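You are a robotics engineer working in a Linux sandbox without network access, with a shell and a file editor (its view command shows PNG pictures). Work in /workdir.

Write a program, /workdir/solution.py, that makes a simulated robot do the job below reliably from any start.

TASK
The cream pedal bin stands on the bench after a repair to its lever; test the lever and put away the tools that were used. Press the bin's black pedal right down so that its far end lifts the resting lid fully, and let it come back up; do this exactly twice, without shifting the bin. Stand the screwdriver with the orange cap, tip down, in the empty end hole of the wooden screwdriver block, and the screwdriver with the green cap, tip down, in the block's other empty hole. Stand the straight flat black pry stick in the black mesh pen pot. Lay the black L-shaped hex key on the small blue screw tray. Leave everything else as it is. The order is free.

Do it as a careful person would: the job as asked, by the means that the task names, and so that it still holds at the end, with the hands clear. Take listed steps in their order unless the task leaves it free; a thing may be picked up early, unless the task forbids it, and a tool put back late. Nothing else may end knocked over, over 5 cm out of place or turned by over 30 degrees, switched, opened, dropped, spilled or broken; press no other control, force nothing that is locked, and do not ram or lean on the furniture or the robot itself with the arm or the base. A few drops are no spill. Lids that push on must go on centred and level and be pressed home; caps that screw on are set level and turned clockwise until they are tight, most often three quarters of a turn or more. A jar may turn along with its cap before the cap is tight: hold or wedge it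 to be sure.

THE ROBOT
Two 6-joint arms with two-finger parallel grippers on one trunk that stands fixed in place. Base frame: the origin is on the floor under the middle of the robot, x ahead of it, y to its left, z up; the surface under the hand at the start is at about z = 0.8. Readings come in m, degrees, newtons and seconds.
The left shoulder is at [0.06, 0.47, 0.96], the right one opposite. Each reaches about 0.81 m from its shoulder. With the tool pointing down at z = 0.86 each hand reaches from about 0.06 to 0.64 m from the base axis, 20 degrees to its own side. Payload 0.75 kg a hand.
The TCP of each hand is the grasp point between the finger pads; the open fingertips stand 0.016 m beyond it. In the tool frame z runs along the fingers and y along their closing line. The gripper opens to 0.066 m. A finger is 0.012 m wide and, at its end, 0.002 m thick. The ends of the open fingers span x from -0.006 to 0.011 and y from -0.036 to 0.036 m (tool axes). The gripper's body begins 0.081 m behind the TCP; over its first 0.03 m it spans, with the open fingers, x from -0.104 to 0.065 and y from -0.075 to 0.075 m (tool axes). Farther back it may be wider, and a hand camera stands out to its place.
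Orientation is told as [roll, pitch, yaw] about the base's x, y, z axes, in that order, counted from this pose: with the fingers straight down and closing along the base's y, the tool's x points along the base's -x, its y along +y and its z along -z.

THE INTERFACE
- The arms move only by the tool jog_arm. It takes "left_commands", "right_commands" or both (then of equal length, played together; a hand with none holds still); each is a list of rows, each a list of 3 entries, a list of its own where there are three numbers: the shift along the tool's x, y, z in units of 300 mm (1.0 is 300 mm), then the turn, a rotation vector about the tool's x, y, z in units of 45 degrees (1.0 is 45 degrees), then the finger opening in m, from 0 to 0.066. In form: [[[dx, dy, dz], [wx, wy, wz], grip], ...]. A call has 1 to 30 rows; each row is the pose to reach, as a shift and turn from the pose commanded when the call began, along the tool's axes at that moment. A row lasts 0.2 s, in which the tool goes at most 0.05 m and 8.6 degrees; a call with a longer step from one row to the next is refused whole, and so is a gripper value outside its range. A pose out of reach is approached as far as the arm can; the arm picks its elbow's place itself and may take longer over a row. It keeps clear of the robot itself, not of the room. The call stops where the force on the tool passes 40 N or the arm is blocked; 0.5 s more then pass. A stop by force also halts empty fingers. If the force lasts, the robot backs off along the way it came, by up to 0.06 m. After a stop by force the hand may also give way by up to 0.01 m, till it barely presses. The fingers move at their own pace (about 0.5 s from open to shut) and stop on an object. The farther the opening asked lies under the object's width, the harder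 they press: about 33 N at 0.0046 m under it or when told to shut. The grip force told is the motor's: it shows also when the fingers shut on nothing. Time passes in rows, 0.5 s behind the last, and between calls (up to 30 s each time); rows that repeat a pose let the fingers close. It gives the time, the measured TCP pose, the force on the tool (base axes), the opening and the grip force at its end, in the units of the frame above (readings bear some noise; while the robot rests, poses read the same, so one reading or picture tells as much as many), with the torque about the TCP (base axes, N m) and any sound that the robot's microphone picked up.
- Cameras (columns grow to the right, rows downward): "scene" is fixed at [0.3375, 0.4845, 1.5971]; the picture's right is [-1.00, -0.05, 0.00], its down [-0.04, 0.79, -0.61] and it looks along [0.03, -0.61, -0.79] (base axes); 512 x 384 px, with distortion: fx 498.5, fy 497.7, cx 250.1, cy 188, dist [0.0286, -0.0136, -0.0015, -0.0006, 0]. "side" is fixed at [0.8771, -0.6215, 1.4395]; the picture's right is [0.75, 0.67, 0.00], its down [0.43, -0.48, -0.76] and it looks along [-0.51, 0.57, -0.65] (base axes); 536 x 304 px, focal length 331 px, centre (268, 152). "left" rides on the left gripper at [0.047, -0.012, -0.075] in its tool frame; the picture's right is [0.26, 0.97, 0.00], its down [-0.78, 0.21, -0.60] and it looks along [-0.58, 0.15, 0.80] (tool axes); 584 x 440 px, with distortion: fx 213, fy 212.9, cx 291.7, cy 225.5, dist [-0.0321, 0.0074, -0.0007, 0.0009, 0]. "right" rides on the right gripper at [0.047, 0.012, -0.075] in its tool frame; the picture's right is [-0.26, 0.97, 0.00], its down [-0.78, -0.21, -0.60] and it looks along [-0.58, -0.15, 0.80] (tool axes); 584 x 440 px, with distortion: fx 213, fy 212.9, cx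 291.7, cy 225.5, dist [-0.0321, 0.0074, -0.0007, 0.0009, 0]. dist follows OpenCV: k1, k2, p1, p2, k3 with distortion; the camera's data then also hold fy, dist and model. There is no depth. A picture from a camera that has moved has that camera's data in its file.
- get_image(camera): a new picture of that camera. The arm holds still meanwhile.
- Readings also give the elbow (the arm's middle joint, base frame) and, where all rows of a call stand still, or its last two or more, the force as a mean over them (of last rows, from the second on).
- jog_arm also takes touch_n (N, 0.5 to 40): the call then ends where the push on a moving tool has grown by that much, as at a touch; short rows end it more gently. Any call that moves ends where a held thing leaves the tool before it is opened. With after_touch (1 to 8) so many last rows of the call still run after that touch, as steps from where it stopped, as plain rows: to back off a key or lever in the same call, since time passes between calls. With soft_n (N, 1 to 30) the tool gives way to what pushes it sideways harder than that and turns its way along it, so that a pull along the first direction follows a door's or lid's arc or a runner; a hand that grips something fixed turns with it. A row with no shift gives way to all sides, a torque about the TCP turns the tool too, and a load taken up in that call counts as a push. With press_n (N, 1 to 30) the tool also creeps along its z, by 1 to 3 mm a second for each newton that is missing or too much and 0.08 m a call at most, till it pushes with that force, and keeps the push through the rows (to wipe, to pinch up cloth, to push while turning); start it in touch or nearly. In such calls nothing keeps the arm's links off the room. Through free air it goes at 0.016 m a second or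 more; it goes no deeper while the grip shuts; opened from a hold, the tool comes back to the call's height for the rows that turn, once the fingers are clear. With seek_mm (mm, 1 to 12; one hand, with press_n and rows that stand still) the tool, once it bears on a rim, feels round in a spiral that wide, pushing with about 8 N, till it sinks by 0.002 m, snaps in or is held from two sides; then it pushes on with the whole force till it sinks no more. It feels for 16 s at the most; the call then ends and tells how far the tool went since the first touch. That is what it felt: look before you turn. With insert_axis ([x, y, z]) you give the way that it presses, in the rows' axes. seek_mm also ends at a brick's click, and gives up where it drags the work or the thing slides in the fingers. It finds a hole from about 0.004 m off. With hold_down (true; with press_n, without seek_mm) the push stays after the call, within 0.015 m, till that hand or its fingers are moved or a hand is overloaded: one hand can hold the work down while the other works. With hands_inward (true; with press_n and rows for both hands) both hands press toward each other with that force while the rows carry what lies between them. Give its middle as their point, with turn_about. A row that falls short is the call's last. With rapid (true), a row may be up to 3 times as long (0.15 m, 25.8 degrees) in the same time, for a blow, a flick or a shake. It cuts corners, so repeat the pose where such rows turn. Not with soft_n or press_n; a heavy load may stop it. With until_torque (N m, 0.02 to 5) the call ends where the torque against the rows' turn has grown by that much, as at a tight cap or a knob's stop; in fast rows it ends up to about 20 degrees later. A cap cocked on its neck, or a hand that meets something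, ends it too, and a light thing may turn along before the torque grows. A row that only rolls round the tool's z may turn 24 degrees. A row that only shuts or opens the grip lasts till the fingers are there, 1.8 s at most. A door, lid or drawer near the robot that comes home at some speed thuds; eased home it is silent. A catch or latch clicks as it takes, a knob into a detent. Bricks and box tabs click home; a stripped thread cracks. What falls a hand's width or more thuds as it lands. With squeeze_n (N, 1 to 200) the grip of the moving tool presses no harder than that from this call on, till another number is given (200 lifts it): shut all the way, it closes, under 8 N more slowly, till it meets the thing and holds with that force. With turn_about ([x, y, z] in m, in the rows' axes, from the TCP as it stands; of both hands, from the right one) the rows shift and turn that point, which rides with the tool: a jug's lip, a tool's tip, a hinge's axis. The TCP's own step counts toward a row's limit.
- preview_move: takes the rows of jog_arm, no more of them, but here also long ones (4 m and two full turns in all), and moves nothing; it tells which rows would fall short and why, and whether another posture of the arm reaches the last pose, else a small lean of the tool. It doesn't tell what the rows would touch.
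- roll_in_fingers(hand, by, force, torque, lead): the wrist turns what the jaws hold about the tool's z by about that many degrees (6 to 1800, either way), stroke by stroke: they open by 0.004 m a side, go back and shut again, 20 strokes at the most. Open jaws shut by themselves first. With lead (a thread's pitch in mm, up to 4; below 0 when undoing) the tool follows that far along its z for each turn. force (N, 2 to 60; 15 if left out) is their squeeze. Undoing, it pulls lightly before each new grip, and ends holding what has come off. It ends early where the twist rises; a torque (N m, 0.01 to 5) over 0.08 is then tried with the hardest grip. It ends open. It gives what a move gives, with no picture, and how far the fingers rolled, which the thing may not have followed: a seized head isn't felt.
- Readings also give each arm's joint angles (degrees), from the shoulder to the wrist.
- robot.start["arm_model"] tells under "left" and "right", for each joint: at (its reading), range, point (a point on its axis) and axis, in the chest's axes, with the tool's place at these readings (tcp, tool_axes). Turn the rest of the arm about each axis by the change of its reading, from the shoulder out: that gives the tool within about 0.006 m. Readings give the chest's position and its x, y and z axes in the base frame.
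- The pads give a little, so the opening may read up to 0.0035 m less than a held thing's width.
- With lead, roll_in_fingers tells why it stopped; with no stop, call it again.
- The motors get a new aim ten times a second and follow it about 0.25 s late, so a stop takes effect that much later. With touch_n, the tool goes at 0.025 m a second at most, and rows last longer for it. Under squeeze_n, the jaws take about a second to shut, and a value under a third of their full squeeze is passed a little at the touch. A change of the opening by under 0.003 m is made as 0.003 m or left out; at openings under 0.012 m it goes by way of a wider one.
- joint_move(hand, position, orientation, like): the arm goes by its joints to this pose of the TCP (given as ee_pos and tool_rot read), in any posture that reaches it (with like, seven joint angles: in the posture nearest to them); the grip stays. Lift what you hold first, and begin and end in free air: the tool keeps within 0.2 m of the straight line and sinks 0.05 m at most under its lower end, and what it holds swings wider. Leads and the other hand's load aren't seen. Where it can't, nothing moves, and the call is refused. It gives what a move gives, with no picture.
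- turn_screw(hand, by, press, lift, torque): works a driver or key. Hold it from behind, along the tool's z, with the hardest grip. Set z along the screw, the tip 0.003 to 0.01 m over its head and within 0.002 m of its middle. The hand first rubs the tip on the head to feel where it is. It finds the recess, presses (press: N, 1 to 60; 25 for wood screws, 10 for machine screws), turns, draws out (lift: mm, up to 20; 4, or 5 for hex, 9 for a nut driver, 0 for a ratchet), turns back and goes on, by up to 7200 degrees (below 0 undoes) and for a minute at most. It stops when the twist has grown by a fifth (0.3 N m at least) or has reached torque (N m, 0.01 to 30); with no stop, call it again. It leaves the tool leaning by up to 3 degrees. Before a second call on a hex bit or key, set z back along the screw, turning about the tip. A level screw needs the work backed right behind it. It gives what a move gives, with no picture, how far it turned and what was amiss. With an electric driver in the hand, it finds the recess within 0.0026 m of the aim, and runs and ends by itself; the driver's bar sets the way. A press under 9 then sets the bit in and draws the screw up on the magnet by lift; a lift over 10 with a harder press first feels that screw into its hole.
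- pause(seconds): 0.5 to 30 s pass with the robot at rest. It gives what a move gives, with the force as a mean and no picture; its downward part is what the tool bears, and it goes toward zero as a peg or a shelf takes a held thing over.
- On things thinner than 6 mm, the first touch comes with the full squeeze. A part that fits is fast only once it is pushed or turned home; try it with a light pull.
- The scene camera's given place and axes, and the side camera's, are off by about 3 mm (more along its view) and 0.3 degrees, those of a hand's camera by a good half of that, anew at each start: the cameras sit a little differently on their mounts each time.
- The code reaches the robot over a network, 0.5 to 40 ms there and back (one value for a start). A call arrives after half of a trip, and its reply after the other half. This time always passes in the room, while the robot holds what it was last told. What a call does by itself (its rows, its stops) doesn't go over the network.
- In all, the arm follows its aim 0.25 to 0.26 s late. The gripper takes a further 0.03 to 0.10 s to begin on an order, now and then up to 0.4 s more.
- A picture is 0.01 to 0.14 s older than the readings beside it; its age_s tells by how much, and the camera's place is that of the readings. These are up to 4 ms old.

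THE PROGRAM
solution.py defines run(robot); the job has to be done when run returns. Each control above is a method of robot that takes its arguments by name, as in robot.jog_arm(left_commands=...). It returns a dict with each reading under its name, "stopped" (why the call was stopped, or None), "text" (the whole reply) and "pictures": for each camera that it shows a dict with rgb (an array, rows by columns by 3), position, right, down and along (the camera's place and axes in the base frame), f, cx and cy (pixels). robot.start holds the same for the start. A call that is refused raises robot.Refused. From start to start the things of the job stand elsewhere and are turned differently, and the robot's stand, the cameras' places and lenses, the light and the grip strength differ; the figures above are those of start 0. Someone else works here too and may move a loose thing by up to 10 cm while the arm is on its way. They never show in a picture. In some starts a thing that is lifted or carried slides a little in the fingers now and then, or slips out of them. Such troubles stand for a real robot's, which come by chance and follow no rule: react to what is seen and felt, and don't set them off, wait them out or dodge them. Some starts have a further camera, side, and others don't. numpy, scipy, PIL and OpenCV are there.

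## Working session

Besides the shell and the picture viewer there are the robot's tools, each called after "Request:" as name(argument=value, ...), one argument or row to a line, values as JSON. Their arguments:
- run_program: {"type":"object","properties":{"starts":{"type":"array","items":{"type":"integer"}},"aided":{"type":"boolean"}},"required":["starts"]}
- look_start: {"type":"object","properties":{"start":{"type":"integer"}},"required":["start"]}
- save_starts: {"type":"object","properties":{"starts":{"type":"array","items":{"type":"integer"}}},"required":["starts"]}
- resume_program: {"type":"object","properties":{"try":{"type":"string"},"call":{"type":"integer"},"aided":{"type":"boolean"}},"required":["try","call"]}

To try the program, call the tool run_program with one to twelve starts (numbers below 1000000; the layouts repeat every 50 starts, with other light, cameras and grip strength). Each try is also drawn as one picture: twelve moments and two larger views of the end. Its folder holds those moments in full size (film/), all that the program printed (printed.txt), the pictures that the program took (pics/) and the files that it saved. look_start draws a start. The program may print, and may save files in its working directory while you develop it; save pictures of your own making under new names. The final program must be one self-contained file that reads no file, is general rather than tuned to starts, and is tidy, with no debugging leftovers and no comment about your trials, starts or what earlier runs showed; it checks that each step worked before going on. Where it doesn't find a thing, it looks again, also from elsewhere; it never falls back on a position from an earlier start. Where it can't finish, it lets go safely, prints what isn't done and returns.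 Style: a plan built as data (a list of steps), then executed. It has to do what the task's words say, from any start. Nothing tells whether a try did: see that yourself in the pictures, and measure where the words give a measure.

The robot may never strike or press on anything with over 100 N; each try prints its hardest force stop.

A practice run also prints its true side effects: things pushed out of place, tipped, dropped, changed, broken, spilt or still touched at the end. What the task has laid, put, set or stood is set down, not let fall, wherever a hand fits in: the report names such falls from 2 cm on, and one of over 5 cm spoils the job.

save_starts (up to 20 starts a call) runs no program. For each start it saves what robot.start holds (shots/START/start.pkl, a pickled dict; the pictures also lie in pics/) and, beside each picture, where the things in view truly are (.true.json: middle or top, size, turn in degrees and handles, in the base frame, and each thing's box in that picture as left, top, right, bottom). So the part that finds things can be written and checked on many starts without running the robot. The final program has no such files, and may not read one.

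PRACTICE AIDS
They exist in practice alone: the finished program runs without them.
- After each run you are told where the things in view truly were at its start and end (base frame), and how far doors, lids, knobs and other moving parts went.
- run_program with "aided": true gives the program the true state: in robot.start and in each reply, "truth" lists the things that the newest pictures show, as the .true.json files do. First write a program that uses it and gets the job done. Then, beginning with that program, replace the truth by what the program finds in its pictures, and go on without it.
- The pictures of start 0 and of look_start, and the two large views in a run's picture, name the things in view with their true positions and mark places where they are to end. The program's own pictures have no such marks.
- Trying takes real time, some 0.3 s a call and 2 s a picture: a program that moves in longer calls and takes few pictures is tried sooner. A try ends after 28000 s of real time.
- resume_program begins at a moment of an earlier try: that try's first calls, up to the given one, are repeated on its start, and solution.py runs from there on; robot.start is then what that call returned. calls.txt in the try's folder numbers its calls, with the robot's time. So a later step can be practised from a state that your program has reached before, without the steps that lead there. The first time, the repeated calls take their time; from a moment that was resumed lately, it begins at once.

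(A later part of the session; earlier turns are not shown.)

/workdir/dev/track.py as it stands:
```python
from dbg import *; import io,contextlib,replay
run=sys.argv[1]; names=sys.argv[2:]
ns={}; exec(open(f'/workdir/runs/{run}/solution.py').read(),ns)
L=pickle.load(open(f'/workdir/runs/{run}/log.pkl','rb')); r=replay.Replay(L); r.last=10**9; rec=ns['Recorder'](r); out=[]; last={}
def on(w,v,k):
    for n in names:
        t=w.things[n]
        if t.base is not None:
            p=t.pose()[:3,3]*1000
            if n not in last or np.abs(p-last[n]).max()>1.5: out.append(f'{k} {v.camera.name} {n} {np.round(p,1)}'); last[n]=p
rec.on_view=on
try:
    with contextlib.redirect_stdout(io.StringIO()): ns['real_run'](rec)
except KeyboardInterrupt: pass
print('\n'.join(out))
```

Request:
run_program(
  starts=[122,133,136,141],
)

```text
start 122: the program ran to its end; ended at 475 s after 371 calls; force stops 0; side effects: none; picture: runs/017_start122/film.png
truly, at the start (base frame, m): star driver middle [0.352, -0.03, 0.807], turned -90.0 degrees; orange driver's hole top [0.56, -0.096, 0.805], turned -90.0 degrees; five point driver middle [0.372, -0.15, 0.807], turned -90.0 degrees; green driver's hole top [0.56, -0.132, 0.805], turned -90.0 degrees; nylon pry stick middle [0.355, 0.069, 0.802], turned -68.0 degrees; pen pot middle [0.325, 0.224, 0.849], turned -68.0 degrees; hex key middle [0.274, -0.221, 0.802], turned -116.0 degrees; screw tray middle [0.307, -0.336, 0.804], turned -2.0 degrees; pedal middle [0.519, 0.079, 0.839], turned to -0.0 degrees (shut 0.0, open 6.0); board screw middle [0.285, -0.305, 0.805], turned 118.0 degrees; board screw middle [0.266, -0.305, 0.805], turned 78.0 degrees; battery link middle [0.342, -0.313, 0.804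], turned 6.0 degrees; board screw middle [0.28, -0.321, 0.805], turned 38.0 degrees; board screw middle [0.261, -0.32, 0.805], turned -2.0 degrees; cross driver middle [0.561, -0.168, 0.872], turned -90.0 degrees; flat driver middle [0.561, -0.204, 0.872], turned -90.0 degrees
truly, at the end (base frame, m): star driver middle [0.56, -0.097, 0.872], turned 76.0 degrees; orange driver's hole top [0.56, -0.096, 0.805], turned -90.0 degrees; five point driver middle [0.559, -0.133, 0.872], turned 75.0 degrees; green driver's hole top [0.56, -0.132, 0.805], turned -90.0 degrees; nylon pry stick middle [0.325, 0.216, 0.863], turned -108.0 degrees; pen pot middle [0.325, 0.224, 0.849], turned -68.0 degrees; hex key middle [0.308, -0.35, 0.805], turned -22.0 degrees; screw tray middle [0.306, -0.339, 0.804], turned -2.0 degrees; pedal middle [0.52, 0.078, 0.839], turned to -0.0 degrees (shut 0.0, open 6.0); battery link middle [0.341, -0.316, 0.804], turned 6.0 degrees; fault note middle [0.45, 0.4, 0.8], turned -90.0 degrees
truly, parts that move: pedal turns from 0 (shut) to 6 (open) degrees: -0 at the start, -0 to 6.5 on the way, -0 at the end; pedal bin lid turns from 0 (shut) to 94 (open) degrees: -0 at the start, -0 to 4.4 on the way, -0 at the end; laptop lid turns from 0 (shut) to 125 (open) degrees: -0 at the start, -0 to -0 on the way, -0 at the end
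 0.5 -20.3] trail -0.2 [ 3.4 -0.3  5.8]
      low [  0.1   0.7 -23.6] trail -0.1 [3.7 1.4 6.5]
      low [ -0.5   0.1 -27.7] trail -0.9 [ 2.9 -0.6  5.2]
      low [ -0.4  -0.2 -30.7] trail -0.6 [3.8 0.4 6.1]
      low [ -0.1  -0.4 -34. ] trail -0.6 [4.2 0.8 6.2]
      low [ -0.2  -0.2 -37.3] trail -0.5 [2.8 0.1 5.6]
      low [ -0.3  -0.1 -41.2] trail -1.1 [3.6 1.  5.8]
      low [ -0.2  -0.5 -44.8] trail -1.3 [2.6 0.5 6.8]
      low [ -0.2  -0.1 -47.8] trail -0.9 [3.7 0.  6. ]
      low [ -0.2  -0.3 -49.9] trail 0.3 [ 3.  -0.7  5.7]
      low [ -0.7  -0.7 -53.7] trail -0.2 [3.5 0.1 6. ]
      low [  0.2  -1.1 -56.7] trail 0.2 [4.4 1.4 6.4]
      low [  0.   -1.  -60.5] trail -0.2 [ 3.8 -0.3  5.6]
      low [ -0.4  -0.7 -63.7] trail -0.1 [3.4 0.9 5.6]
      low [ -0.2  -0.9 -68.1] trail -1.1 [3.2 0.9 5.5]
      low [ -0.   -1.  -70.9] trail -0.6 [ 4.3 -0.6  5.9]
      low [ -0.1  -1.7 -73.8] trail -0.2 [4.7 0.  5.5]
      low [  0.1  -1.7 -77. ] trail 0.0 [3.1 0.2 5.3]
      low [ -0.7  -1.5 -80.9] trail -0.6 [ 3.1 -1.   6.3]
      low [ -0.3  -1.4 -84. ] trail -0.3 [3.2 0.9 6. ]
      low [ -0.3  -1.3 -87.1] trail -0.1 [3.4 1.1 5.3]
      low [  0.   -1.6 -91. ] trail -0.6 [ 3.3 -1.1  5.8]
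      low [  0.2  -1.5 -94. ] trail -0.3 [ 3.  -0.7  5.7]
      low [  1.1  -1.4 -97.1] trail 0.0 [3.  0.2 5.6]
      low [   0.9   -1.6 -100.6] trail -0.1 [3.9 0.1 5.7]
      low [   1.3   -1.8 -104.4] trail -0.6 [3.3 1.2 4.5]
      low [   1.1   -1.4 -106.9] trail 0.2 [3.7 0.4 6.2]
      low [   1.    -1.4 -111.1] trail -0.6 [ 3.8 -0.1  6.5]
      low [   1.3   -1.5 -113.8] trail 0.0 [4.4 0.1 5.7]
      low [   1.8   -1.6 -117.6] trail -0.4 [4.  0.5 6.1]
      low [   1.7   -1.4 -120.5] trail 0.0 [3.3 0.5 6. ]
      low [   1.4   -1.5 -124.1] trail -0.2 [4.6 0.2 6.7]
      low [   1.8   -3.6 -124.9] trail 2.3 [-0.1  0.4  9.8]
      low [   2.1   -4.6 -125.4] trail 5.2 [ 4.5 -3.2 11.2]
   [362] left blue 0.2/0.8/0 yell 0.2/1.0/1 oran 0.6/1.0/2 gree 0.4/1.0/1 pen  0.3/0.9/0 ?pen +0.83
   rest [-2.8  5.1  3.5] first -3.4
   [366] left bloc 0.7/0.8/0 blue 0.3/1.0/0 yell 0.3/1.0/0 oran 0.8/1.0/0 gree 0.5/0.9/0 pen  0.3/1.0/0 bin 0.2/0.8/0 pry  0.4/0.6/0!! pry  0.4/0.6/0!! ?pen +0.83
   after False [ 0.0005 -0.0112  0.0656] [-0.11 -0.38  0.92]
   [368] left scre 0.5/0.8/0!! scre 0.5/0.8/0 bloc 0.4/1.0/0 pen  0.4/1.0/0 bin 0.3/0.9/0 pry  0.7/0.8/0 hex  0.8/0.6/1!! hex  0.8/0.6/1!! ?pen +0.83
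   after True [-0.0002 -0.0109  0.0654] [-0.13 -0.38  0.91]
== take the hands clear

start 133: the program ran to its end; ended at 468 s after 355 calls; force stops 0; side effects: none; picture: runs/017_start133/film.png
truly, at the start (base frame, m): star driver middle [0.352, -0.03, 0.807], turned -90.0 degrees; orange driver's hole top [0.56, -0.096, 0.805], turned -90.0 degrees; five point driver middle [0.372, -0.15, 0.807], turned -90.0 degrees; green driver's hole top [0.56, -0.132, 0.805], turned -90.0 degrees; nylon pry stick middle [0.268, 0.061, 0.802], turned 113.0 degrees; pen pot middle [0.427, 0.091, 0.849], turned -175.0 degrees; hex key middle [0.401, -0.287, 0.802], turned -4.0 degrees; screw tray middle [0.457, -0.41, 0.804], turned -83.0 degrees; pedal middle [0.519, 0.079, 0.839], turned to -0.0 degrees (shut 0.0, open 6.0); flat driver middle [0.561, -0.204, 0.872], turned -90.0 degrees; cross driver middle [0.561, -0.168, 0.872], turned -90.0 degrees; battery link middle [0.485, -0.441, 0.804], turned -75.0 degrees; driver block middle [0.56, -0.15, 0.821], turned -90.0 degrees; laptop middle [0.663, -0.45, 0.813], turned -90.0 degrees; laptop lid middle [0.661, -0.45, 0.802], turned to -0.0 degrees (shut 0.0, open 125.0); pedal bin lid middle [0.659, 0.13, 1.163], turned to -0.0 degrees (shut 0.0, open 94.0)
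truly, at the end (base frame, m): star driver middle [0.558, -0.095, 0.872], turned 83.0 degrees; orange driver's hole top [0.56, -0.096, 0.805], turned -90.0 degrees; five point driver middle [0.558, -0.131, 0.872], turned 71.0 degrees; green driver's hole top [0.56, -0.132, 0.805], turned -90.0 degrees; nylon pry stick middle [0.416, 0.135, 0.863], turned -104.0 degrees; pen pot middle [0.419, 0.142, 0.849], turned -174.0 degrees; hex key middle [0.418, -0.409, 0.805], turned 76.0 degrees; screw tray middle [0.454, -0.409, 0.804], turned -83.0 degrees; pedal middle [0.519, 0.079, 0.839], turned to -0.0 degrees (shut 0.0, open 6.0); battery link middle [0.483, -0.44, 0.804], turned -75.0 degrees
truly, parts that move: pedal turns from 0 (shut) to 6 (open) degrees: -0 at the start, -0 to 6.5 on the way, -0 at the end; laptop lid turns from 0 (shut) to 125 (open) degrees: -0 at the start, -0 to -0 on the way, -0 at the end; pedal bin lid turns from 0 (shut) to 94 (open) degrees: -0 at the start, -0 to 13.6 on the way, -0 at the end; glue drying box power key slides from 0 (shut) to 2 (open) mm: -0 at the start, -0 to -0 on the way, -0 at the end
 0.4/0.9/0 oran 0.7/1.0/0 gree 0.4/0.9/0 pry  0.2/0.8/0 hex  1.0/0.8/2 ?pen -0.76
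   doubt 9.8 True True
   [313] right bloc 0.3/0.8/0 blue 0.8/1.0/0 yell 0.7/0.9/0 oran 0.9/1.0/1 gree 0.9/1.0/0 pen  0.6/1.0/1 bin 0.3/0.9/0 pry  0.5/1.0/0 ?pen +0.76
   doubt 2.0 True True
      settle [-0.4  2.5 -4.5] [-0.49 -0.42 -0.02 -0.04  0.07  0.16]
      settle [ 0.1 -0.2  0.6] [-0.44 -0.24 -0.15 -0.03  0.38  0.32]
   [320] left scre 1.0/0.9/0 bloc 0.6/1.0/0 blue 0.4/1.0/0 yell 0.4/1.0/0 oran 0.7/1.0/0 gree 0.5/1.0/0 pry  0.2/1.0/0 hex  1.0/0.8/1 ?pen -0.76
   miss [   0.     0.2 -122.3]
      low [-0.2  0.4 -5.2] trail -0.2 [ 2.1 -1.2  5.8]
      low [ 1.1  0.3 -9.4] trail 0.6 [ 0.5 -0.1  5.7]
      low [  0.3   0.6 -15.5] trail -0.5 [ 2.1 -0.9  6.5]
      low [  0.6   0.6 -20.2] trail -0.2 [ 1.6 -0.2  4.9]
      low [  0.7   0.8 -25.2] trail -0.2 [0.  1.1 4.7]
      low [  0.7   0.5 -29.9] trail 0.1 [1.1 0.1 5.2]
      low [  0.5   0.4 -35.5] trail -0.5 [ 1.5 -0.4  5.4]
      low [  0.4   0.5 -40.5] trail -0.5 [ 1.8 -0.7  6.1]
      low [  0.5   0.4 -45.1] trail -0.1 [ 2.  -0.4  6.1]
      low [  0.3   0.6 -50. ] trail 0.0 [ 1.5 -0.5  5.3]
      low [  0.4   0.8 -55.3] trail -0.3 [ 1.5 -0.5  6. ]
      low [  0.6   0.8 -60.5] trail -0.5 [1.  0.1 5.2]
      low [  0.6   1.  -65.5] trail -0.5 [2.4 0.  5.4]
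      low [  0.7   1.1 -71. ] trail -1.0 [-0.5  0.3  5.5]
      low [  0.8   0.8 -75. ] trail 0.0 [1.7 0.2 4.8]
      low [  0.8   0.1 -80.5] trail -0.5 [ 1.7 -1.7  5.7]
      low [  0.4  -0.4 -85.3] trail -0.3 [ 1.5 -0.9  4.6]
      low [  0.4  -0.4 -90.8] trail -0.8 [ 1.6 -0.9  5.1]
      low [  1.1  -0.7 -95.8] trail -0.8 [ 2.2 -0.4  4.8]
      low [   1.    -0.4 -100.1] trail -0.1 [2.7 0.2 5.1]
      low [   0.8   -0.4 -105.6] trail -0.6 [ 2.7 -0.9  4.9]
      low [   0.7   -0.4 -110.3] trail -0.3 [ 2.  -0.3  5.7]
      low [   0.5    0.1 -115.6] trail -0.6 [0.6 0.1 4.6]
      low [   1.    -0.2 -120.1] trail -0.1 [1.7 0.5 4.5]
      low [   1.3   -0.5 -124.5] trail 0.5 [ 0.2 -0.2  5.6]
      low [   2.1   -2.3 -125.3] trail 4.7 [0.4 0.7 8.3]
      low [   2.4   -4.2 -125.8] trail 9.2 [ 2.2 -0.8 12.1]
   [349] left scre 0.4/1.0/1 bloc 0.7/0.9/1 oran 0.2/0.9/0 bin 0.2/1.0/0 pry  0.2/1.0/0 hex  0.4/1.0/3 ?pen -0.76
   rest [-1.9  4.7  3.6] first -3.7
   [353] left scre 0.1/1.0/0 bloc 0.6/1.0/0 oran 0.1/1.0/0 pen  0.5/1.0/0 bin 0.1/1.0/0 pry  0.6/1.0/2!! pry  0.6/1.0/2 ?pen +0.80
   after True [-0.0036 -0.0107  0.0662] [ 0.    0.14 -0.99]
== take the hands clear

start 136: the program ran to its end; ended at 499 s after 365 calls; force stops 0; side effects: none; picture: runs/017_start136/film.png
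truly, at the start (base frame, m): star driver middle [0.353, 0.12, 0.807], turned -90.0 degrees; orange driver's hole top [0.56, 0.054, 0.805], turned -90.0 degrees; five point driver middle [0.373, 0.0, 0.807], turned -90.0 degrees; green driver's hole top [0.56, 0.018, 0.805], turned -90.0 degrees; nylon pry stick middle [0.28, 0.139, 0.802], turned -90.0 degrees; pen pot middle [0.389, 0.227, 0.849], turned 104.0 degrees; hex key middle [0.283, -0.176, 0.802], turned -31.0 degrees; screw tray middle [0.439, -0.258, 0.804], turned 38.0 degrees; pedal middle [0.519, 0.229, 0.839], turned to -0.0 degrees (shut 0.0, open 6.0); flat driver middle [0.561, -0.054, 0.872], turned -90.0 degrees; cross driver middle [0.561, -0.018, 0.872], turned -90.0 degrees; battery link middle [0.451, -0.218, 0.804], turned 46.0 degrees; driver block middle [0.56, 0.0, 0.821], turned -90.0 degrees; pedal bin lid middle [0.659, 0.28, 1.163], turned to -0.0 degrees (shut 0.0, open 94.0)
truly, at the end (base frame, m): star driver middle [0.564, 0.052, 0.872], turned 75.0 degrees; orange driver's hole top [0.565, 0.05, 0.805], turned -89.0 degrees; five point driver middle [0.565, 0.016, 0.872], turned 74.0 degrees; green driver's hole top [0.566, 0.014, 0.805], turned -89.0 degrees; nylon pry stick middle [0.412, 0.226, 0.871], turned 0.0 degrees; pen pot middle [0.389, 0.227, 0.849], turned 104.0 degrees; hex key middle [0.451, -0.265, 0.805], turned 17.0 degrees; screw tray middle [0.441, -0.261, 0.804], turned 38.0 degrees; pedal middle [0.519, 0.229, 0.839], turned to -0.0 degrees (shut 0.0, open 6.0); battery link middle [0.453, -0.22, 0.804], turned 45.0 degrees
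truly, parts that move: pedal turns from 0 (shut) to 6 (open) degrees: -0 at the start, -0 to 6.5 on the way, -0 at the end; pedal bin lid turns from 0 (shut) to 94 (open) degrees: -0 at the start, -0 to 17.8 on the way, -0 at the end; laptop lid turns from 0 (shut) to 125 (open) degrees: -0 at the start, -0 to -0 on the way, -0 at the end; glue drying box power key slides from 0 (shut) to 2 (open) mm: -0 at the start, -0 to -0 on the way, -0 at the end
0.9/1.0/0 bin 0.2/0.8/0 pry  0.2/1.0/0 hex  0.2/1.0/0
   doubt 9.6 True True
   [321] right pen  0.5/1.0/0 pry  0.6/0.9/0
   doubt 1.8 True True
      settle [ -2.1   2.8 -14.1] [-0.13 -1.23 -0.42 -0.02  0.42  0.24]
      settle [ 0.3 -0.2  1.8] [ 0.03 -1.27 -0.17 -0.08  0.08  0.12]
   [328] left scre 0.4/1.0/0 bloc 0.3/1.0/0 blue 0.8/1.0/0 yell 0.7/1.0/0 oran 0.8/1.0/0 gree 0.9/1.0/0 bin 0.2/0.8/0 pry  0.2/1.0/0 hex  0.4/0.9/0
   miss [  -0.    -0.2 -121.2]
      low [-0.3 -0.4 -4.9] trail -0.1 [-0.6 -2.   6.6]
      low [  1.1  -1.3 -10. ] trail -0.5 [ 0.3 -1.4  5.2]
      low [  1.1  -0.3 -14. ] trail 0.2 [ 1.2 -0.1  5.9]
      low [  1.    0.4 -18.2] trail 0.8 [ 0.7 -0.2  5.7]
      low [  1.4   0.4 -23.4] trail 0.2 [-1.2 -1.   5.8]
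      low [  1.4  -0.7 -28.3] trail 0.0 [ 0.8 -1.5  5.6]
      low [  1.2   0.1 -32.7] trail 0.4 [-0.3 -1.8  6.3]
      low [  1.1  -0.7 -38.2] trail -0.3 [-0.4 -0.8  7.1]
      low [  0.7  -0.8 -42.1] trail 0.5 [-0.8 -2.3  6.1]
      low [  0.3  -0.1 -47. ] trail 0.3 [-0.5 -2.7  6.5]
      low [  0.3  -0.5 -51. ] trail 1.0 [-1.1 -1.9  6.4]
      low [  0.5  -0.4 -57. ] trail -0.2 [ 1.3 -0.2  7.1]
      low [  0.9  -1.2 -61.1] trail 0.4 [ 0.2 -0.7  5.7]
      low [  1.   -1.4 -65.8] trail 0.4 [ 0.7 -1.   6.2]
      low [  0.8  -1.  -70.3] trail 0.6 [ 0.8 -1.3  5.9]
      low [  0.4  -0.7 -74.8] trail 0.8 [ 0.6 -1.7  5.5]
      low [  0.6  -1.1 -79.4] trail 1.0 [-0.8 -2.9  6.1]
      low [  0.8  -1.9 -83.1] trail 2.0 [-0.8 -1.5  5.3]
      low [  1.4  -1.4 -88.9] trail 0.9 [-1.2 -2.7  5.5]
      low [  2.9  -1.5 -94.9] trail -0.4 [1.9 0.  5.7]
      low [  2.8  -2.1 -99.9] trail -0.6 [ 0.3 -1.1  5.4]
      low [   3.    -2.8 -104.1] trail -0.0 [ 0.2 -0.9  5.7]
      low [   2.9   -3.  -109. ] trail -0.2 [ 1.5 -2.1  5.9]
      low [   2.6   -2.9 -113.1] trail 0.4 [ 1.3 -1.5  6. ]
      low [   2.3   -2.6 -117.7] trail 0.4 [ 2.5 -1.   6. ]
      low [   2.5   -3.5 -122.7] trail 0.2 [ 1.9 -0.2  6.4]
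      low [   3.3   -4.  -124.3] trail 3.3 [ 0.7 -0.9  9. ]
      low [   5.7   -4.3 -125. ] trail 7.4 [ 1.9 -1.5 12. ]
   [358] left scre 0.1/1.0/1 bloc 0.7/0.9/1 blue 0.7/1.0/1 yell 0.3/1.0/0 oran 0.9/1.0/0 gree 0.8/1.0/0 bin 0.3/1.0/0 pry  0.2/1.0/0
   rest [-5.7  2.2  2.3] first -3.8
   [362] left scre 0.2/0.4/0!! bloc 0.8/1.0/0 blue 0.7/1.0/0 yell 0.7/1.0/0 oran 0.9/1.0/0 gree 0.8/1.0/0 pen  0.6/1.0/0 bin 0.4/1.0/0 pry  0.5/1.0/0 hex  0.1/1.0/0
   after True [ 0.0191 -0.0012  0.071 ] [-0.22 -0.02 -0.97]
== take the hands clear

start 141: the program ran to its end; ended at 465 s after 362 calls; force stops 0; side effects: none; picture: runs/017_start141/film.png
truly, at the start (base frame, m): star driver middle [0.303, 0.07, 0.807], turned -90.0 degrees; orange driver's hole top [0.51, 0.004, 0.805], turned -90.0 degrees; five point driver middle [0.323, -0.05, 0.807], turned -90.0 degrees; green driver's hole top [0.51, -0.032, 0.805], turned -90.0 degrees; nylon pry stick middle [0.261, 0.149, 0.802], turned -127.0 degrees; pen pot middle [0.334, 0.286, 0.849], turned 81.0 degrees; hex key middle [0.371, -0.15, 0.802], turned 72.0 degrees; screw tray middle [0.387, -0.291, 0.804], turned 87.0 degrees; pedal middle [0.469, 0.179, 0.839], turned to -0.0 degrees (shut 0.0, open 6.0); flat driver middle [0.511, -0.104, 0.872], turned -90.0 degrees; cross driver middle [0.511, -0.068, 0.872], turned -90.0 degrees; battery link middle [0.365, -0.256, 0.804], turned 94.0 degrees; pedal bin lid middle [0.609, 0.23, 1.163], turned to -0.0 degrees (shut 0.0, open 94.0); driver block middle [0.51, -0.05, 0.821], turned -90.0 degrees; pedal bin middle [0.61, 0.23, 0.972], turned -70.0 degrees
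truly, at the end (base frame, m): star driver middle [0.506, 0.002, 0.872], turned 63.0 degrees; orange driver's hole top [0.502, 0.003, 0.805], turned -87.0 degrees; five point driver middle [0.507, -0.035, 0.872], turned 86.0 degrees; green driver's hole top [0.504, -0.033, 0.805], turned -87.0 degrees; nylon pry stick middle [0.335, 0.287, 0.863], turned -105.0 degrees; pen pot middle [0.336, 0.295, 0.849], turned 80.0 degrees; hex key middle [0.424, -0.296, 0.805], turned -114.0 degrees; screw tray middle [0.384, -0.29, 0.804], turned 86.0 degrees; pedal middle [0.469, 0.179, 0.839], turned to -0.0 degrees (shut 0.0, open 6.0); battery link middle [0.364, -0.255, 0.804], turned 94.0 degrees; pedal bin lid middle [0.609, 0.23, 1.163], turned to -0.0 degrees (shut 0.0, open 94.0)
truly, parts that move: pedal turns from 0 (shut) to 6 (open) degrees: -0 at the start, -0 to 6.5 on the way, -0 at the end; pedal bin lid turns from 0 (shut) to 94 (open) degrees: -0 at the start, -0 to 25.7 on the way, -0 at the end; laptop lid turns from 0 (shut) to 125 (open) degrees: -0 at the start, -0 to -0 on the way, -0 at the end; glue drying box lid turns from 0 (shut) to 100 (open) degrees: -0 at the start, -0 to -0 on the way, -0 at the end
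] trail 0.7 [1.8 1.2 6.2]
      low [  0.8  -0.1 -33.9] trail 1.5 [1.4 0.2 6.1]
      low [  0.4   0.5 -37.7] trail 0.6 [ 1.7 -0.4  6. ]
      low [  1.2   0.2 -39.3] trail 2.0 [1.8 2.  6.5]
      low [  1.4  -0.5 -43.3] trail 0.9 [2.  0.7 5.4]
      low [  1.3  -0.9 -46.6] trail 0.6 [1.7 1.6 5.4]
      low [  1.5  -1.5 -49.3] trail 0.8 [1.1 2.1 5.9]
      low [  1.2  -1.4 -51.5] trail 1.6 [2.  1.7 5.5]
      low [  0.3  -1.6 -54.5] trail 1.6 [1.7 0.9 6.6]
      low [  0.9  -1.5 -57.5] trail 1.4 [ 2.7 -0.1  5.3]
      low [  0.9  -1.  -60.9] trail 1.0 [ 1.7 -0.3  5.5]
      low [  0.7  -1.  -63.1] trail 1.8 [1.5 0.1 5.6]
      low [  1.1  -0.9 -66.7] trail 1.2 [2.  1.2 5.3]
      low [  1.6  -1.3 -69.3] trail 1.4 [1.2 1.5 5. ]
      low [  1.8  -1.2 -72.7] trail 1.0 [3.4 1.7 5.6]
      low [  2.4  -1.2 -75.1] trail 1.6 [2.  0.8 4.7]
      low [  2.   -1.6 -78.6] trail 1.0 [0.4 0.3 5.8]
      low [  2.4  -1.2 -81.2] trail 1.4 [2.6 2.3 6.1]
      low [  1.8  -1.3 -83.8] trail 1.7 [1.6 0.5 4.9]
      low [  1.9  -1.5 -87. ] trail 1.4 [3.1 0.8 5.7]
      low [  2.   -1.6 -90.3] trail 1.1 [2.6 1.1 5.3]
      low [  1.5  -1.6 -92.1] trail 2.2 [3.1 1.6 5.8]
      low [  0.9  -1.5 -95.3] trail 2.0 [2.9 0.  6.6]
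      low [  1.4  -1.5 -98.8] trail 1.4 [2.2 0.4 6.2]
      low [   1.7   -1.3 -101.4] trail 1.8 [2.6 1.2 6.6]
      low [   2.2   -1.3 -104.4] trail 1.7 [2.3 1.2 6.4]
      low [   2.2   -2.1 -108.2] trail 0.9 [2.8 0.1 4.7]
      low [   2.1   -2.1 -110.9] trail 1.2 [1.1 1.7 5.4]
      low [   2.4   -2.2 -113.9] trail 1.1 [3.2 2.5 5.5]
      low [   2.    -2.  -116.9] trail 1.1 [1.4 0.4 4.2]
      low [   2.1   -2.1 -118.8] trail 2.1 [ 2.6 -0.2  6.3]
      low [   2.3   -1.9 -121.6] trail 2.3 [ 3.4 -0.1  5. ]
      low [   1.6   -1.8 -125.1] trail 1.7 [ 2.3 -0.3  5.2]
      low [   1.4   -2.5 -127.3] trail 2.4 [0.5 1.  8.7]
      low [   1.9   -4.3 -128.2] trail 4.5 [ 0.6 -0.7 11.2]
      low [   2.8   -5.2 -130.4] trail 5.2 [ 1.9 -1.8 11.5]
      low [   3.1   -4.7 -133.1] trail 5.5 [ 1.8 -2.  11.8]
      low [   3.1   -5.3 -133.5] trail 8.0 [-2.2 -0.7 16.7]
      low [   3.4   -5.9 -133.9] trail 10.6 [ 1.1 -1.9 20.4]
   [356] left scre 0.8/1.0/1 bloc 0.7/1.0/1 oran 0.2/0.9/0 bin 0.3/1.0/0 pry  0.2/1.0/0 hex  0.7/1.0/1
   rest [-2.8  5.2  9.3] first -9.8
   [360] left scre 0.6/1.0/0 bloc 0.7/0.9/2 oran 0.1/1.0/0 pen  0.3/0.2/0!! bin 0.2/1.0/0 pry  0.7/0.9/1 hex  0.4/1.0/0
   after True [-0.0019 -0.009   0.0603] [ 0.1   0.36 -0.93]
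== take the hands clear
```

```bash
cd /workdir; for r in 122 133 136 141; do echo "=== $r"; grep -v -E "      (low|settle|stir)|^   \[|doubt" runs/017_start$r/printed.txt | cut -c1-200; done; cd dev; export OMP_NUM_THREADS=1 OPENBLAS_NUM_THREADS=1; python track.py 017_start133 "pen pot" | tail -22
```

```text
=== 122
== look over the bench
== press the pedal the first time
   press cost 1.14 left [ 0.6  -0.22 -0.77] [-0.72  0.26 -0.64] [-0.006  0.     0.044]
== press the pedal the second time
   press cost 1.14 left [ 0.6  -0.22 -0.77] [-0.72  0.26 -0.64] [-0.006  0.     0.044]
== lay the hex key on the screw tray
   grasp cost 0.02 right [ 0. -0. -1.] [1. 0. 0.] [0.008 0.    0.013]
   grip 0.005 height 0.5
   clutter {1: np.int64(43), -1: np.int64(0)}
   spot cost 0.00
   miss [  0.    0.2 -30.2]
   rest [ 0.7 -0.3 -0.3] first 0.2
   after True [-0.0025 -0.0251  0.0059] [ 0.94 -0.34  0.  ]
== stand the green screwdriver in the inner hole
   grasp cost 0.24 right [ 0.5   0.   -0.87] [-0.87  0.   -0.5 ] [ 0.028 -0.     0.012]
   grip 0.0125 height 0.7
   spot cost 0.22
   miss [  1.1   0.4 -49.8]
   rest [-0.4 -0.2 -0.5] first 1.1
   after True [-0.0152 -0.0024  0.1333] [-0.03  0.02 -1.  ]
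== stand the orange screwdriver in the end hole
   grasp cost 0.28 right [ 0.5   0.   -0.86] [-0.86  0.   -0.5 ] [ 0.028 -0.     0.012]
   grip 0.0125 height 0.8
   spot cost 0.22
   miss [ -0.7   0.9 -49.3]
   rest [-0.7 -0.3 -1.3] first 0.7
   after True [-0.0518 -0.0008  0.1342] [-0.02  0.01 -1.  ]
== stand the pry stick in the pen pot
   grasp cost 1.28 left [ 0. -0. -1.] [-1. -0. -0.] [0.051 0.    0.014]
   grip 0.005 height 0.4
   spot cost 0.65
   miss [  -1.3    0.5 -122.6]
   rest [-2.8  5.1  3.5] first -3.4
   after False [ 0.0005 -0.0112  0.0656] [-0.11 -0.38  0.92]
   after True [-0.0002 -0.0109  0.0654] [-0.13 -0.38  0.91]
== take the hands clear
=== 133
== look over the bench
== press the pedal the first time
   press cost 2.85 right [ 0.59  0.49 -0.64] [-0.49 -0.41 -0.77] [-0.006 -0.028  0.044]
== press the pedal the second time
   press cost 2.89 right [ 0.38  0.66 -0.64] [-0.32 -0.56 -0.77] [-0.006 -0.028  0.044]
== lay the hex key on the screw tray
   grasp cost 0.04 right [ 0. -0. -1.] [-1. -0. -0.] [0.016 0.    0.014]
   grip 0.0049 height 0.6
   clutter {1: np.int64(26), -1: np.int64(0)}
   spot cost 0.00
   miss [ -0.3  -0.3 -31.2]
   rest [-1.3 -1.9 -1.8] first 1.9
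   after True [ 0.0008 -0.0221  0.0062] [-0.94  0.34 -0.02]
== stand the green screwdriver in the inner hole
   grasp cost 0.24 right [ 0.5   0.   -0.86] [-0.86  0.   -0.5 ] [ 0.028 -0.     0.012]
   grip 0.0125 height 1.5
   spot cost 0.22
   miss [  0.8   0.1 -50.2]
   rest [ 0.5 -0.  -1. ] first 1.4
   after True [-0.0202 -0.003   0.1332] [ 0.02  0.02 -1.  ]
== stand the orange screwdriver in the end hole
   grasp cost 0.65 right [ 0.5   0.   -0.86] [-0.86  0.   -0.5 ] [ 0.04  -0.     0.011]
   grip 0.0125 height 1.5
   spot cost 0.48
   miss [  0.4  -0.  -49.2]
   rest [-0.7 -0.7 -1.4] first 1.2
   after True [-0.055  -0.0044  0.1338] [-0.    0.04 -1.  ]
== stand the pry stick in the pen pot
   grasp cost 0.55 left [ 0.21  0.   -0.98] [-0.98  0.   -0.21] [-0.046 -0.     0.016]
   grip 0.0049 height 1.4
   spot cost 0.37
   miss [   0.     0.2 -122.3]
   rest [-1.9  4.7  3.6] first -3.7
   after True [-0.0036 -0.0107  0.0662] [ 0.    0.14 -0.99]
== take the hands clear
=== 136
== look over the bench
== press the pedal the first time
   press cost 2.30 left [ 0.38  0.32 -0.87] [0.66 0.56 0.5 ] [-0.006 -0.028  0.044]
== press the pedal the second time
   press cost 2.06 left [ 0.38  0.32 -0.87] [0.66 0.56 0.5 ] [-0.006 -0.028  0.044]
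== lay the hex key on the screw tray
   grasp cost 0.00 right [ 0.  0. -1.] [-1.  0. -0.] [ 0.016 -0.     0.014]
   grip 0.0047 height 0.2
   clutter {1: np.int64(55), -1: np.int64(0)}
   spot cost 0.00
   miss [  0.4  -0.2 -29. ]
   rest [-0.4 -1.3  0.5] first -0.6
   after True [-0.0006 -0.024   0.005 ] [ 0.94 -0.35  0.02]
== stand the green screwdriver in the inner hole
   grasp cost 0.28 left [ 0.5  -0.   -0.87] [-0.87 -0.   -0.5 ] [0.028 0.    0.011]
   grip 0.0124 height 1.9
   spot cost 0.28
   miss [ -0.1  -0.5 -50.8]
   STOP stopped in row 3 (left hand): it sank and bears again, or is held from two sides; the commanded pose is now the measured one
   rest [ 3.4  2.9 -0.4] first 8.0
   after True [-0.0168 -0.0051  0.134 ] [-0.    0.02 -1.  ]
== stand the orange screwdriver in the end hole
   grasp cost 0.35 left [ 0.5   0.   -0.87] [-0.87  0.   -0.5 ] [ 0.028 -0.     0.011]
   grip 0.0128 height 1.1
   spot cost 0.30
   miss [  0.7   0.3 -49.8]
   STOP stopped in row 3 (left hand): it sank and bears again, or is held from two sides; the commanded pose is now the measured one
   rest [-1.   6.5 -1. ] first 8.0
   after True [-0.0578 -0.0033  0.1336] [ 0.04  0.02 -1.  ]
== stand the pry stick in the pen pot
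   grasp cost 0.66 left [ 0.21 -0.   -0.98] [-0.98 -0.   -0.21] [-0.046  0.     0.016]
   grip 0.0049 height 1.0
   spot cost 0.35
   miss [  -0.    -0.2 -121.2]
   rest [-5.7  2.2  2.3] first -3.8
   after True [ 0.0191 -0.0012  0.071 ] [-0.22 -0.02 -0.97]
== take the hands clear
=== 141
== look over the bench
== press the pedal the first time
   press cost 1.00 left [ 0.5   0.   -0.87] [0.87 0.   0.5 ] [-0.006  0.     0.044]
== press the pedal the second time
   press cost 1.00 left [ 0.5   0.   -0.87] [0.87 0.   0.5 ] [-0.006  0.     0.044]
== lay the hex key on the screw tray
   grasp cost 0.00 right [ 0. -0. -1.] [-1. -0. -0.] [0.016 0.    0.014]
   grip 0.0048 height -0.4
   clutter {1: np.int64(58), -1: np.int64(0)}
   spot cost 0.00
   miss [  0.3  -0.1 -30.1]
   rest [ 0.1 -1.3 -0.3] first 0.2
   after True [ 0.0022 -0.0248  0.0058] [-0.94  0.34 -0.02]
== stand the green screwdriver in the inner hole
   grasp cost 0.76 right [ 0.31  0.   -0.95] [-0.95  0.   -0.31] [ 0.031 -0.     0.011]
   grip 0.0126 height 0.3
   spot cost 0.34
   miss [ -0.3   0.  -49.2]
   STOP stopped in row 3 (right hand): it sank and bears again, or is held from two sides; the commanded pose is now the measured one
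   rest [ 3.4  0.7 -0.7] first 7.7
   after True [-0.0131 -0.0015  0.1337] [-0.05 -0.   -1.  ]
== stand the orange screwdriver in the end hole
   grasp cost 1.48 left [ 0.31 -0.   -0.95] [-0.95 -0.   -0.31] [0.043 0.    0.011]
   grip 0.0126 height 0.7
   spot cost 0.68
   miss [  0.    0.3 -49.1]
   STOP stopped in row 3 (left hand): it sank and bears again, or is held from two sides; the commanded pose is now the measured one
   rest [ 2.8  0.3 -1.2] first 8.1
   after True [-0.0518  0.008   0.134 ] [-0.02 -0.09 -1.  ]
== stand the pry stick in the pen pot
   grasp cost 0.86 left [-0. -0. -1.] [-1.  0.  0.] [-0.043  0.     0.014]
   grip 0.0048 height 0.5
   spot cost 0.56
   miss [  -2.4   -0.  -123.9]
   rest [-2.8  5.2  9.3] first -9.8
   after True [-0.0019 -0.009   0.0603] [ 0.1   0.36 -0.93]
== take the hands clear
0 left pen pot [429.   84.9 800. ]
0 right pen pot [431.4  92.3 800. ]
10 left pen pot [430.7  90.2 800.1]
12 left pen pot [428.5  90.7 800.1]
251 left pen pot [420.6 143.1 800. ]
```

```bash
cd /workdir; grep -E "^   \[|==" runs/017_start133/printed.txt | cut -c1-170 | head -52; python - <<'EOF'
import glob,cv2,numpy as np
r='runs/017_start133'
fs=sorted(glob.glob(r+'/pics/*_scene.png')); print(fs, sorted(glob.glob(r+'/film/*')))
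EOF
```

```text
   [0] left ?scre-0.00 ?bloc-0.00 ?oran+1.00 ?gree+1.00 ?pen +0.81 ?bin+1.00 ?pry +0.94 ?hex +1.00
   [0] right gree 0.4/1.0/1 hex  1.0/1.0/2 ?scre+1.00 ?bloc-0.00 ?pen -0.81
== look over the bench
   [3] right scre 0.4/1.0/0 oran 0.9/0.8/0 gree 0.9/1.0/1 pen  0.3/1.0/0 pry  0.5/1.0/0 hex  0.6/1.0/1 ?bloc+1.00 ?pen +0.81
   [5] right scre 1.0/1.0/2 bloc 0.9/1.0/3 blue 0.9/1.0/3 yell 0.9/1.0/2 gree 0.4/1.0/2 pen  0.3/1.0/0 bin 0.4/0.9/0 hex  0.9/1.0/2 ?pen +0.81
   [7] right scre 1.0/1.0/1 bloc 0.2/1.0/1 gree 0.5/1.0/0 hex  1.0/1.0/1 ?pen -0.81
   [10] left oran 0.9/1.0/0 gree 0.9/1.0/1 pen  0.5/1.0/0 bin 0.4/0.8/0 pry  1.0/1.0/0 hex  0.6/0.9/1 ?pen +0.81
   [12] left bloc 0.9/1.0/1 blue 0.6/1.0/0 yell 0.6/1.0/1 pen  0.5/1.0/0 bin 0.5/0.9/0 ?pen +0.81
   [14] left bloc 0.2/1.0/2 oran 0.2/0.8/0 pen  0.6/1.0/0 bin 0.2/0.8/0 ?pen +0.81
== press the pedal the first time
   [18] right pen  0.2/1.0/0 bin 0.5/0.9/0 ?pen +0.81
   [24] right pen  0.1/0.9/0!! bin 0.4/0.9/0 ?pen -0.81
   [59] right pen  0.2/1.0/0 bin 0.4/0.9/0 ?pen +0.81
== press the pedal the second time
   [62] right pen  0.3/1.0/0 bin 0.4/1.0/0 ?pen +0.81
   [68] right pen  0.2/1.0/0 bin 0.3/1.0/0 ?pen +0.81
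   [103] right pen  0.4/1.0/0 bin 0.3/1.0/0 ?pen +0.81
== lay the hex key on the screw tray
   [107] right scre 0.7/1.0/1 hex  0.9/1.0/0 ?pen -0.81
   [109] right scre 0.7/1.0/0 hex  0.9/1.0/0 ?pen -0.81
   [126] right scre 0.5/1.0/0 hex  0.4/1.0/2 ?pen -0.81
   [128] right scre 0.9/1.0/1 yell 0.2/1.0/1 hex  0.4/1.0/0 ?pen -0.81
   [130] right scre 1.0/1.0/0 hex  0.4/1.0/0 ?pen -0.81
   [132] right scre 0.6/1.0/1 oran 0.1/1.0/1!! gree 0.3/0.9/1 pry  0.4/0.9/0 hex  0.3/1.0/1 ?pen -0.81
   [137] right scre 0.5/1.0/0 oran 0.2/1.0/0 gree 0.3/0.8/0 pry  0.7/0.9/0 hex  0.4/1.0/0 ?pen -0.81
   [151] right scre 0.5/1.0/1 oran 0.3/0.8/0 gree 0.4/0.9/0 pry  0.6/1.0/0 ?pen -0.81
   [155] right scre 0.7/1.0/9 bloc 0.8/0.9/1 yell 0.1/1.0/0 pen  0.3/1.0/0 hex  0.9/1.0/1 ?pen +0.81
== stand the green screwdriver in the inner hole
   [159] right scre 0.6/1.0/0 bloc 0.8/1.0/0 blue 1.0/1.0/1 yell 1.0/1.0/0 oran 0.1/1.0/0 gree 0.9/1.0/0 hex  0.9/0.9/2 ?pen -0.81
   [161] right scre 0.3/1.0/0 bloc 0.9/0.8/0 blue 0.9/1.0/0 yell 0.9/1.0/0 gree 0.8/1.0/0 hex  0.2/0.9/0 ?pen -0.81
   [176] right scre 0.5/1.0/0 blue 0.5/1.0/0 yell 1.0/1.0/0 gree 0.6/0.8/0 hex  0.6/0.9/0 ?pen -0.81
   [179] right scre 1.0/1.0/0 bloc 0.6/0.9/0 blue 0.8/1.0/0 yell 0.8/1.0/0 gree 0.6/1.0/0 pen  0.2/1.0/0 bin 0.3/0.9/0 hex  0.9/1.0/0 ?pen +0.81
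   [181] right scre 0.2/1.0/1 bloc 0.1/1.0/0 blue 0.3/1.0/0 yell 0.6/1.0/0 gree 0.5/1.0/0 ?pen -0.81
   [184] left scre 0.7/0.6/3!! scre 0.7/0.6/3!! bloc 0.9/1.0/2 blue 0.1/1.0/0 oran 0.8/1.0/0 gree 0.4/1.0/1 pen  0.5/1.0/1 pry  0.7/1.0/0 hex  0.5/0.8/0 ?scre+1.00 ?pen +
   [186] left bloc 0.9/1.0/0 blue 0.4/1.0/0 yell 0.3/1.0/0 oran 0.8/0.9/0 gree 0.1/0.8/0 pen  0.2/1.0/0 bin 0.4/1.0/0 ?pen +0.81
   [190] left scre 0.5/0.8/1 bloc 0.6/0.9/7 oran 1.0/1.0/5 gree 0.3/1.0/1 bin 0.1/0.9/0 pry  0.5/1.0/0 ?pen -0.81
   [197] right scre 0.2/1.0/6 bloc 0.1/1.0/0 blue 0.3/1.0/0 yell 0.6/1.0/0 gree 0.5/1.0/0 ?pen -0.81
   [217] right blue 0.7/1.0/1 yell 0.8/1.0/0 gree 0.5/1.0/0 bin 0.1/0.6/0!! ?pen -0.81
   [221] right bloc 0.6/1.0/0 blue 0.9/1.0/1 yell 0.6/1.0/0 gree 0.8/1.0/2 bin 0.1/0.5/0!! ?pen -0.81
== stand the orange screwdriver in the end hole
   [225] right scre 0.3/1.0/0 bloc 0.6/0.9/2 blue 1.0/1.0/0 yell 0.3/1.0/0 oran 0.6/1.0/0 gree 1.0/1.0/0 pen  0.2/0.0/0!! bin 0.2/0.8/0 hex  0.6/0.9/2 ?pen -0.81
   [227] right bloc 0.6/0.8/0 blue 1.0/1.0/0 yell 0.5/1.0/0 oran 0.8/1.0/0 gree 0.9/1.0/0 bin 0.2/0.8/0 pry  0.1/0.8/0!! ?pen -0.81
   [243] right scre 0.4/1.0/0 bloc 0.2/0.8/0 oran 0.6/1.0/0 pen  0.2/0.1/0!! hex  0.5/0.8/1 ?pen -0.81
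   [246] right scre 0.9/1.0/2 bloc 0.4/1.0/0 blue 0.3/1.0/0 yell 0.4/1.0/0 oran 0.6/1.0/0 gree 0.8/1.0/0 pen  0.3/0.3/0!! pen  0.3/0.3/0!! bin 0.4/0.9/0 hex  0.9/1.0/1 ?p
   [248] right bloc 0.3/0.8/0 blue 0.6/1.0/1 yell 0.7/1.0/0 oran 0.6/1.0/0 gree 0.3/1.0/0 ?pen -0.81
   [251] left scre 0.4/1.0/1 bloc 0.8/1.0/6 oran 0.5/1.0/2 gree 0.2/0.6/0!! pen  0.5/0.1/0!! pen  0.5/0.1/0!! pry  0.9/1.0/2 hex  0.6/0.8/2 ?pen +0.76
   [258] right bloc 0.3/0.8/0 blue 0.6/1.0/0 yell 0.7/1.0/0 oran 0.6/1.0/0 gree 0.3/1.0/0 ?pen -0.76
   [278] right bloc 0.3/0.9/0 blue 0.6/1.0/0 yell 0.2/1.0/0 oran 0.6/1.0/0 gree 0.7/1.0/1 bin 0.2/0.6/0!! ?pen -0.76
   [282] right bloc 0.5/1.0/0 blue 0.5/1.0/0 yell 0.3/1.0/0 oran 0.9/1.0/2 gree 0.8/1.0/0 bin 0.2/0.4/0!! ?pen -0.76
== stand the pry stick in the pen pot
   [287] left scre 1.0/0.8/4!! scre 1.0/0.8/4 bloc 0.6/0.9/1 blue 0.7/0.9/0 yell 0.7/1.0/0 oran 0.8/1.0/1 gree 0.7/1.0/0 pen  0.2/1.0/0 pry  1.0/1.0/0 hex  0.9/0.9/1 ?pen
   [289] left scre 1.0/0.8/1 bloc 0.6/0.9/0 blue 0.4/1.0/0 yell 0.4/1.0/0 oran 0.4/1.0/0 gree 0.4/1.0/0 pen  0.2/1.0/0 pry  1.0/1.0/0 hex  1.0/0.8/14!! hex  1.0/0.8/14 ?p
['runs/017_start133/pics/000_scene.png', 'runs/017_start133/pics/032_scene.png', 'runs/017_start133/pics/061_scene.png', 'runs/017_start133/pics/084_scene.png', 'runs/017_start133/pics/114_scene.png'] ['runs/017_start133/film/00_0s.png', 'runs/017_start133/film/01_25s.png', 'runs/017_start133/film/02_50s.png', 'runs/017_start133/film/03_72s.png', 'runs/017_start133/film/04_98s.png', 'runs/017_start133/film/05_116s.png', 'runs/017_start133/film/06_150s.png', 'runs/017_start133/film/07_190s.png', 'runs/017_start133/film/08_238s.png', 'runs/017_start133/film/09_296s.png', 'runs/017_start133/film/10_386s.png', 'runs/017_start133/film/11_468s.png']
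```

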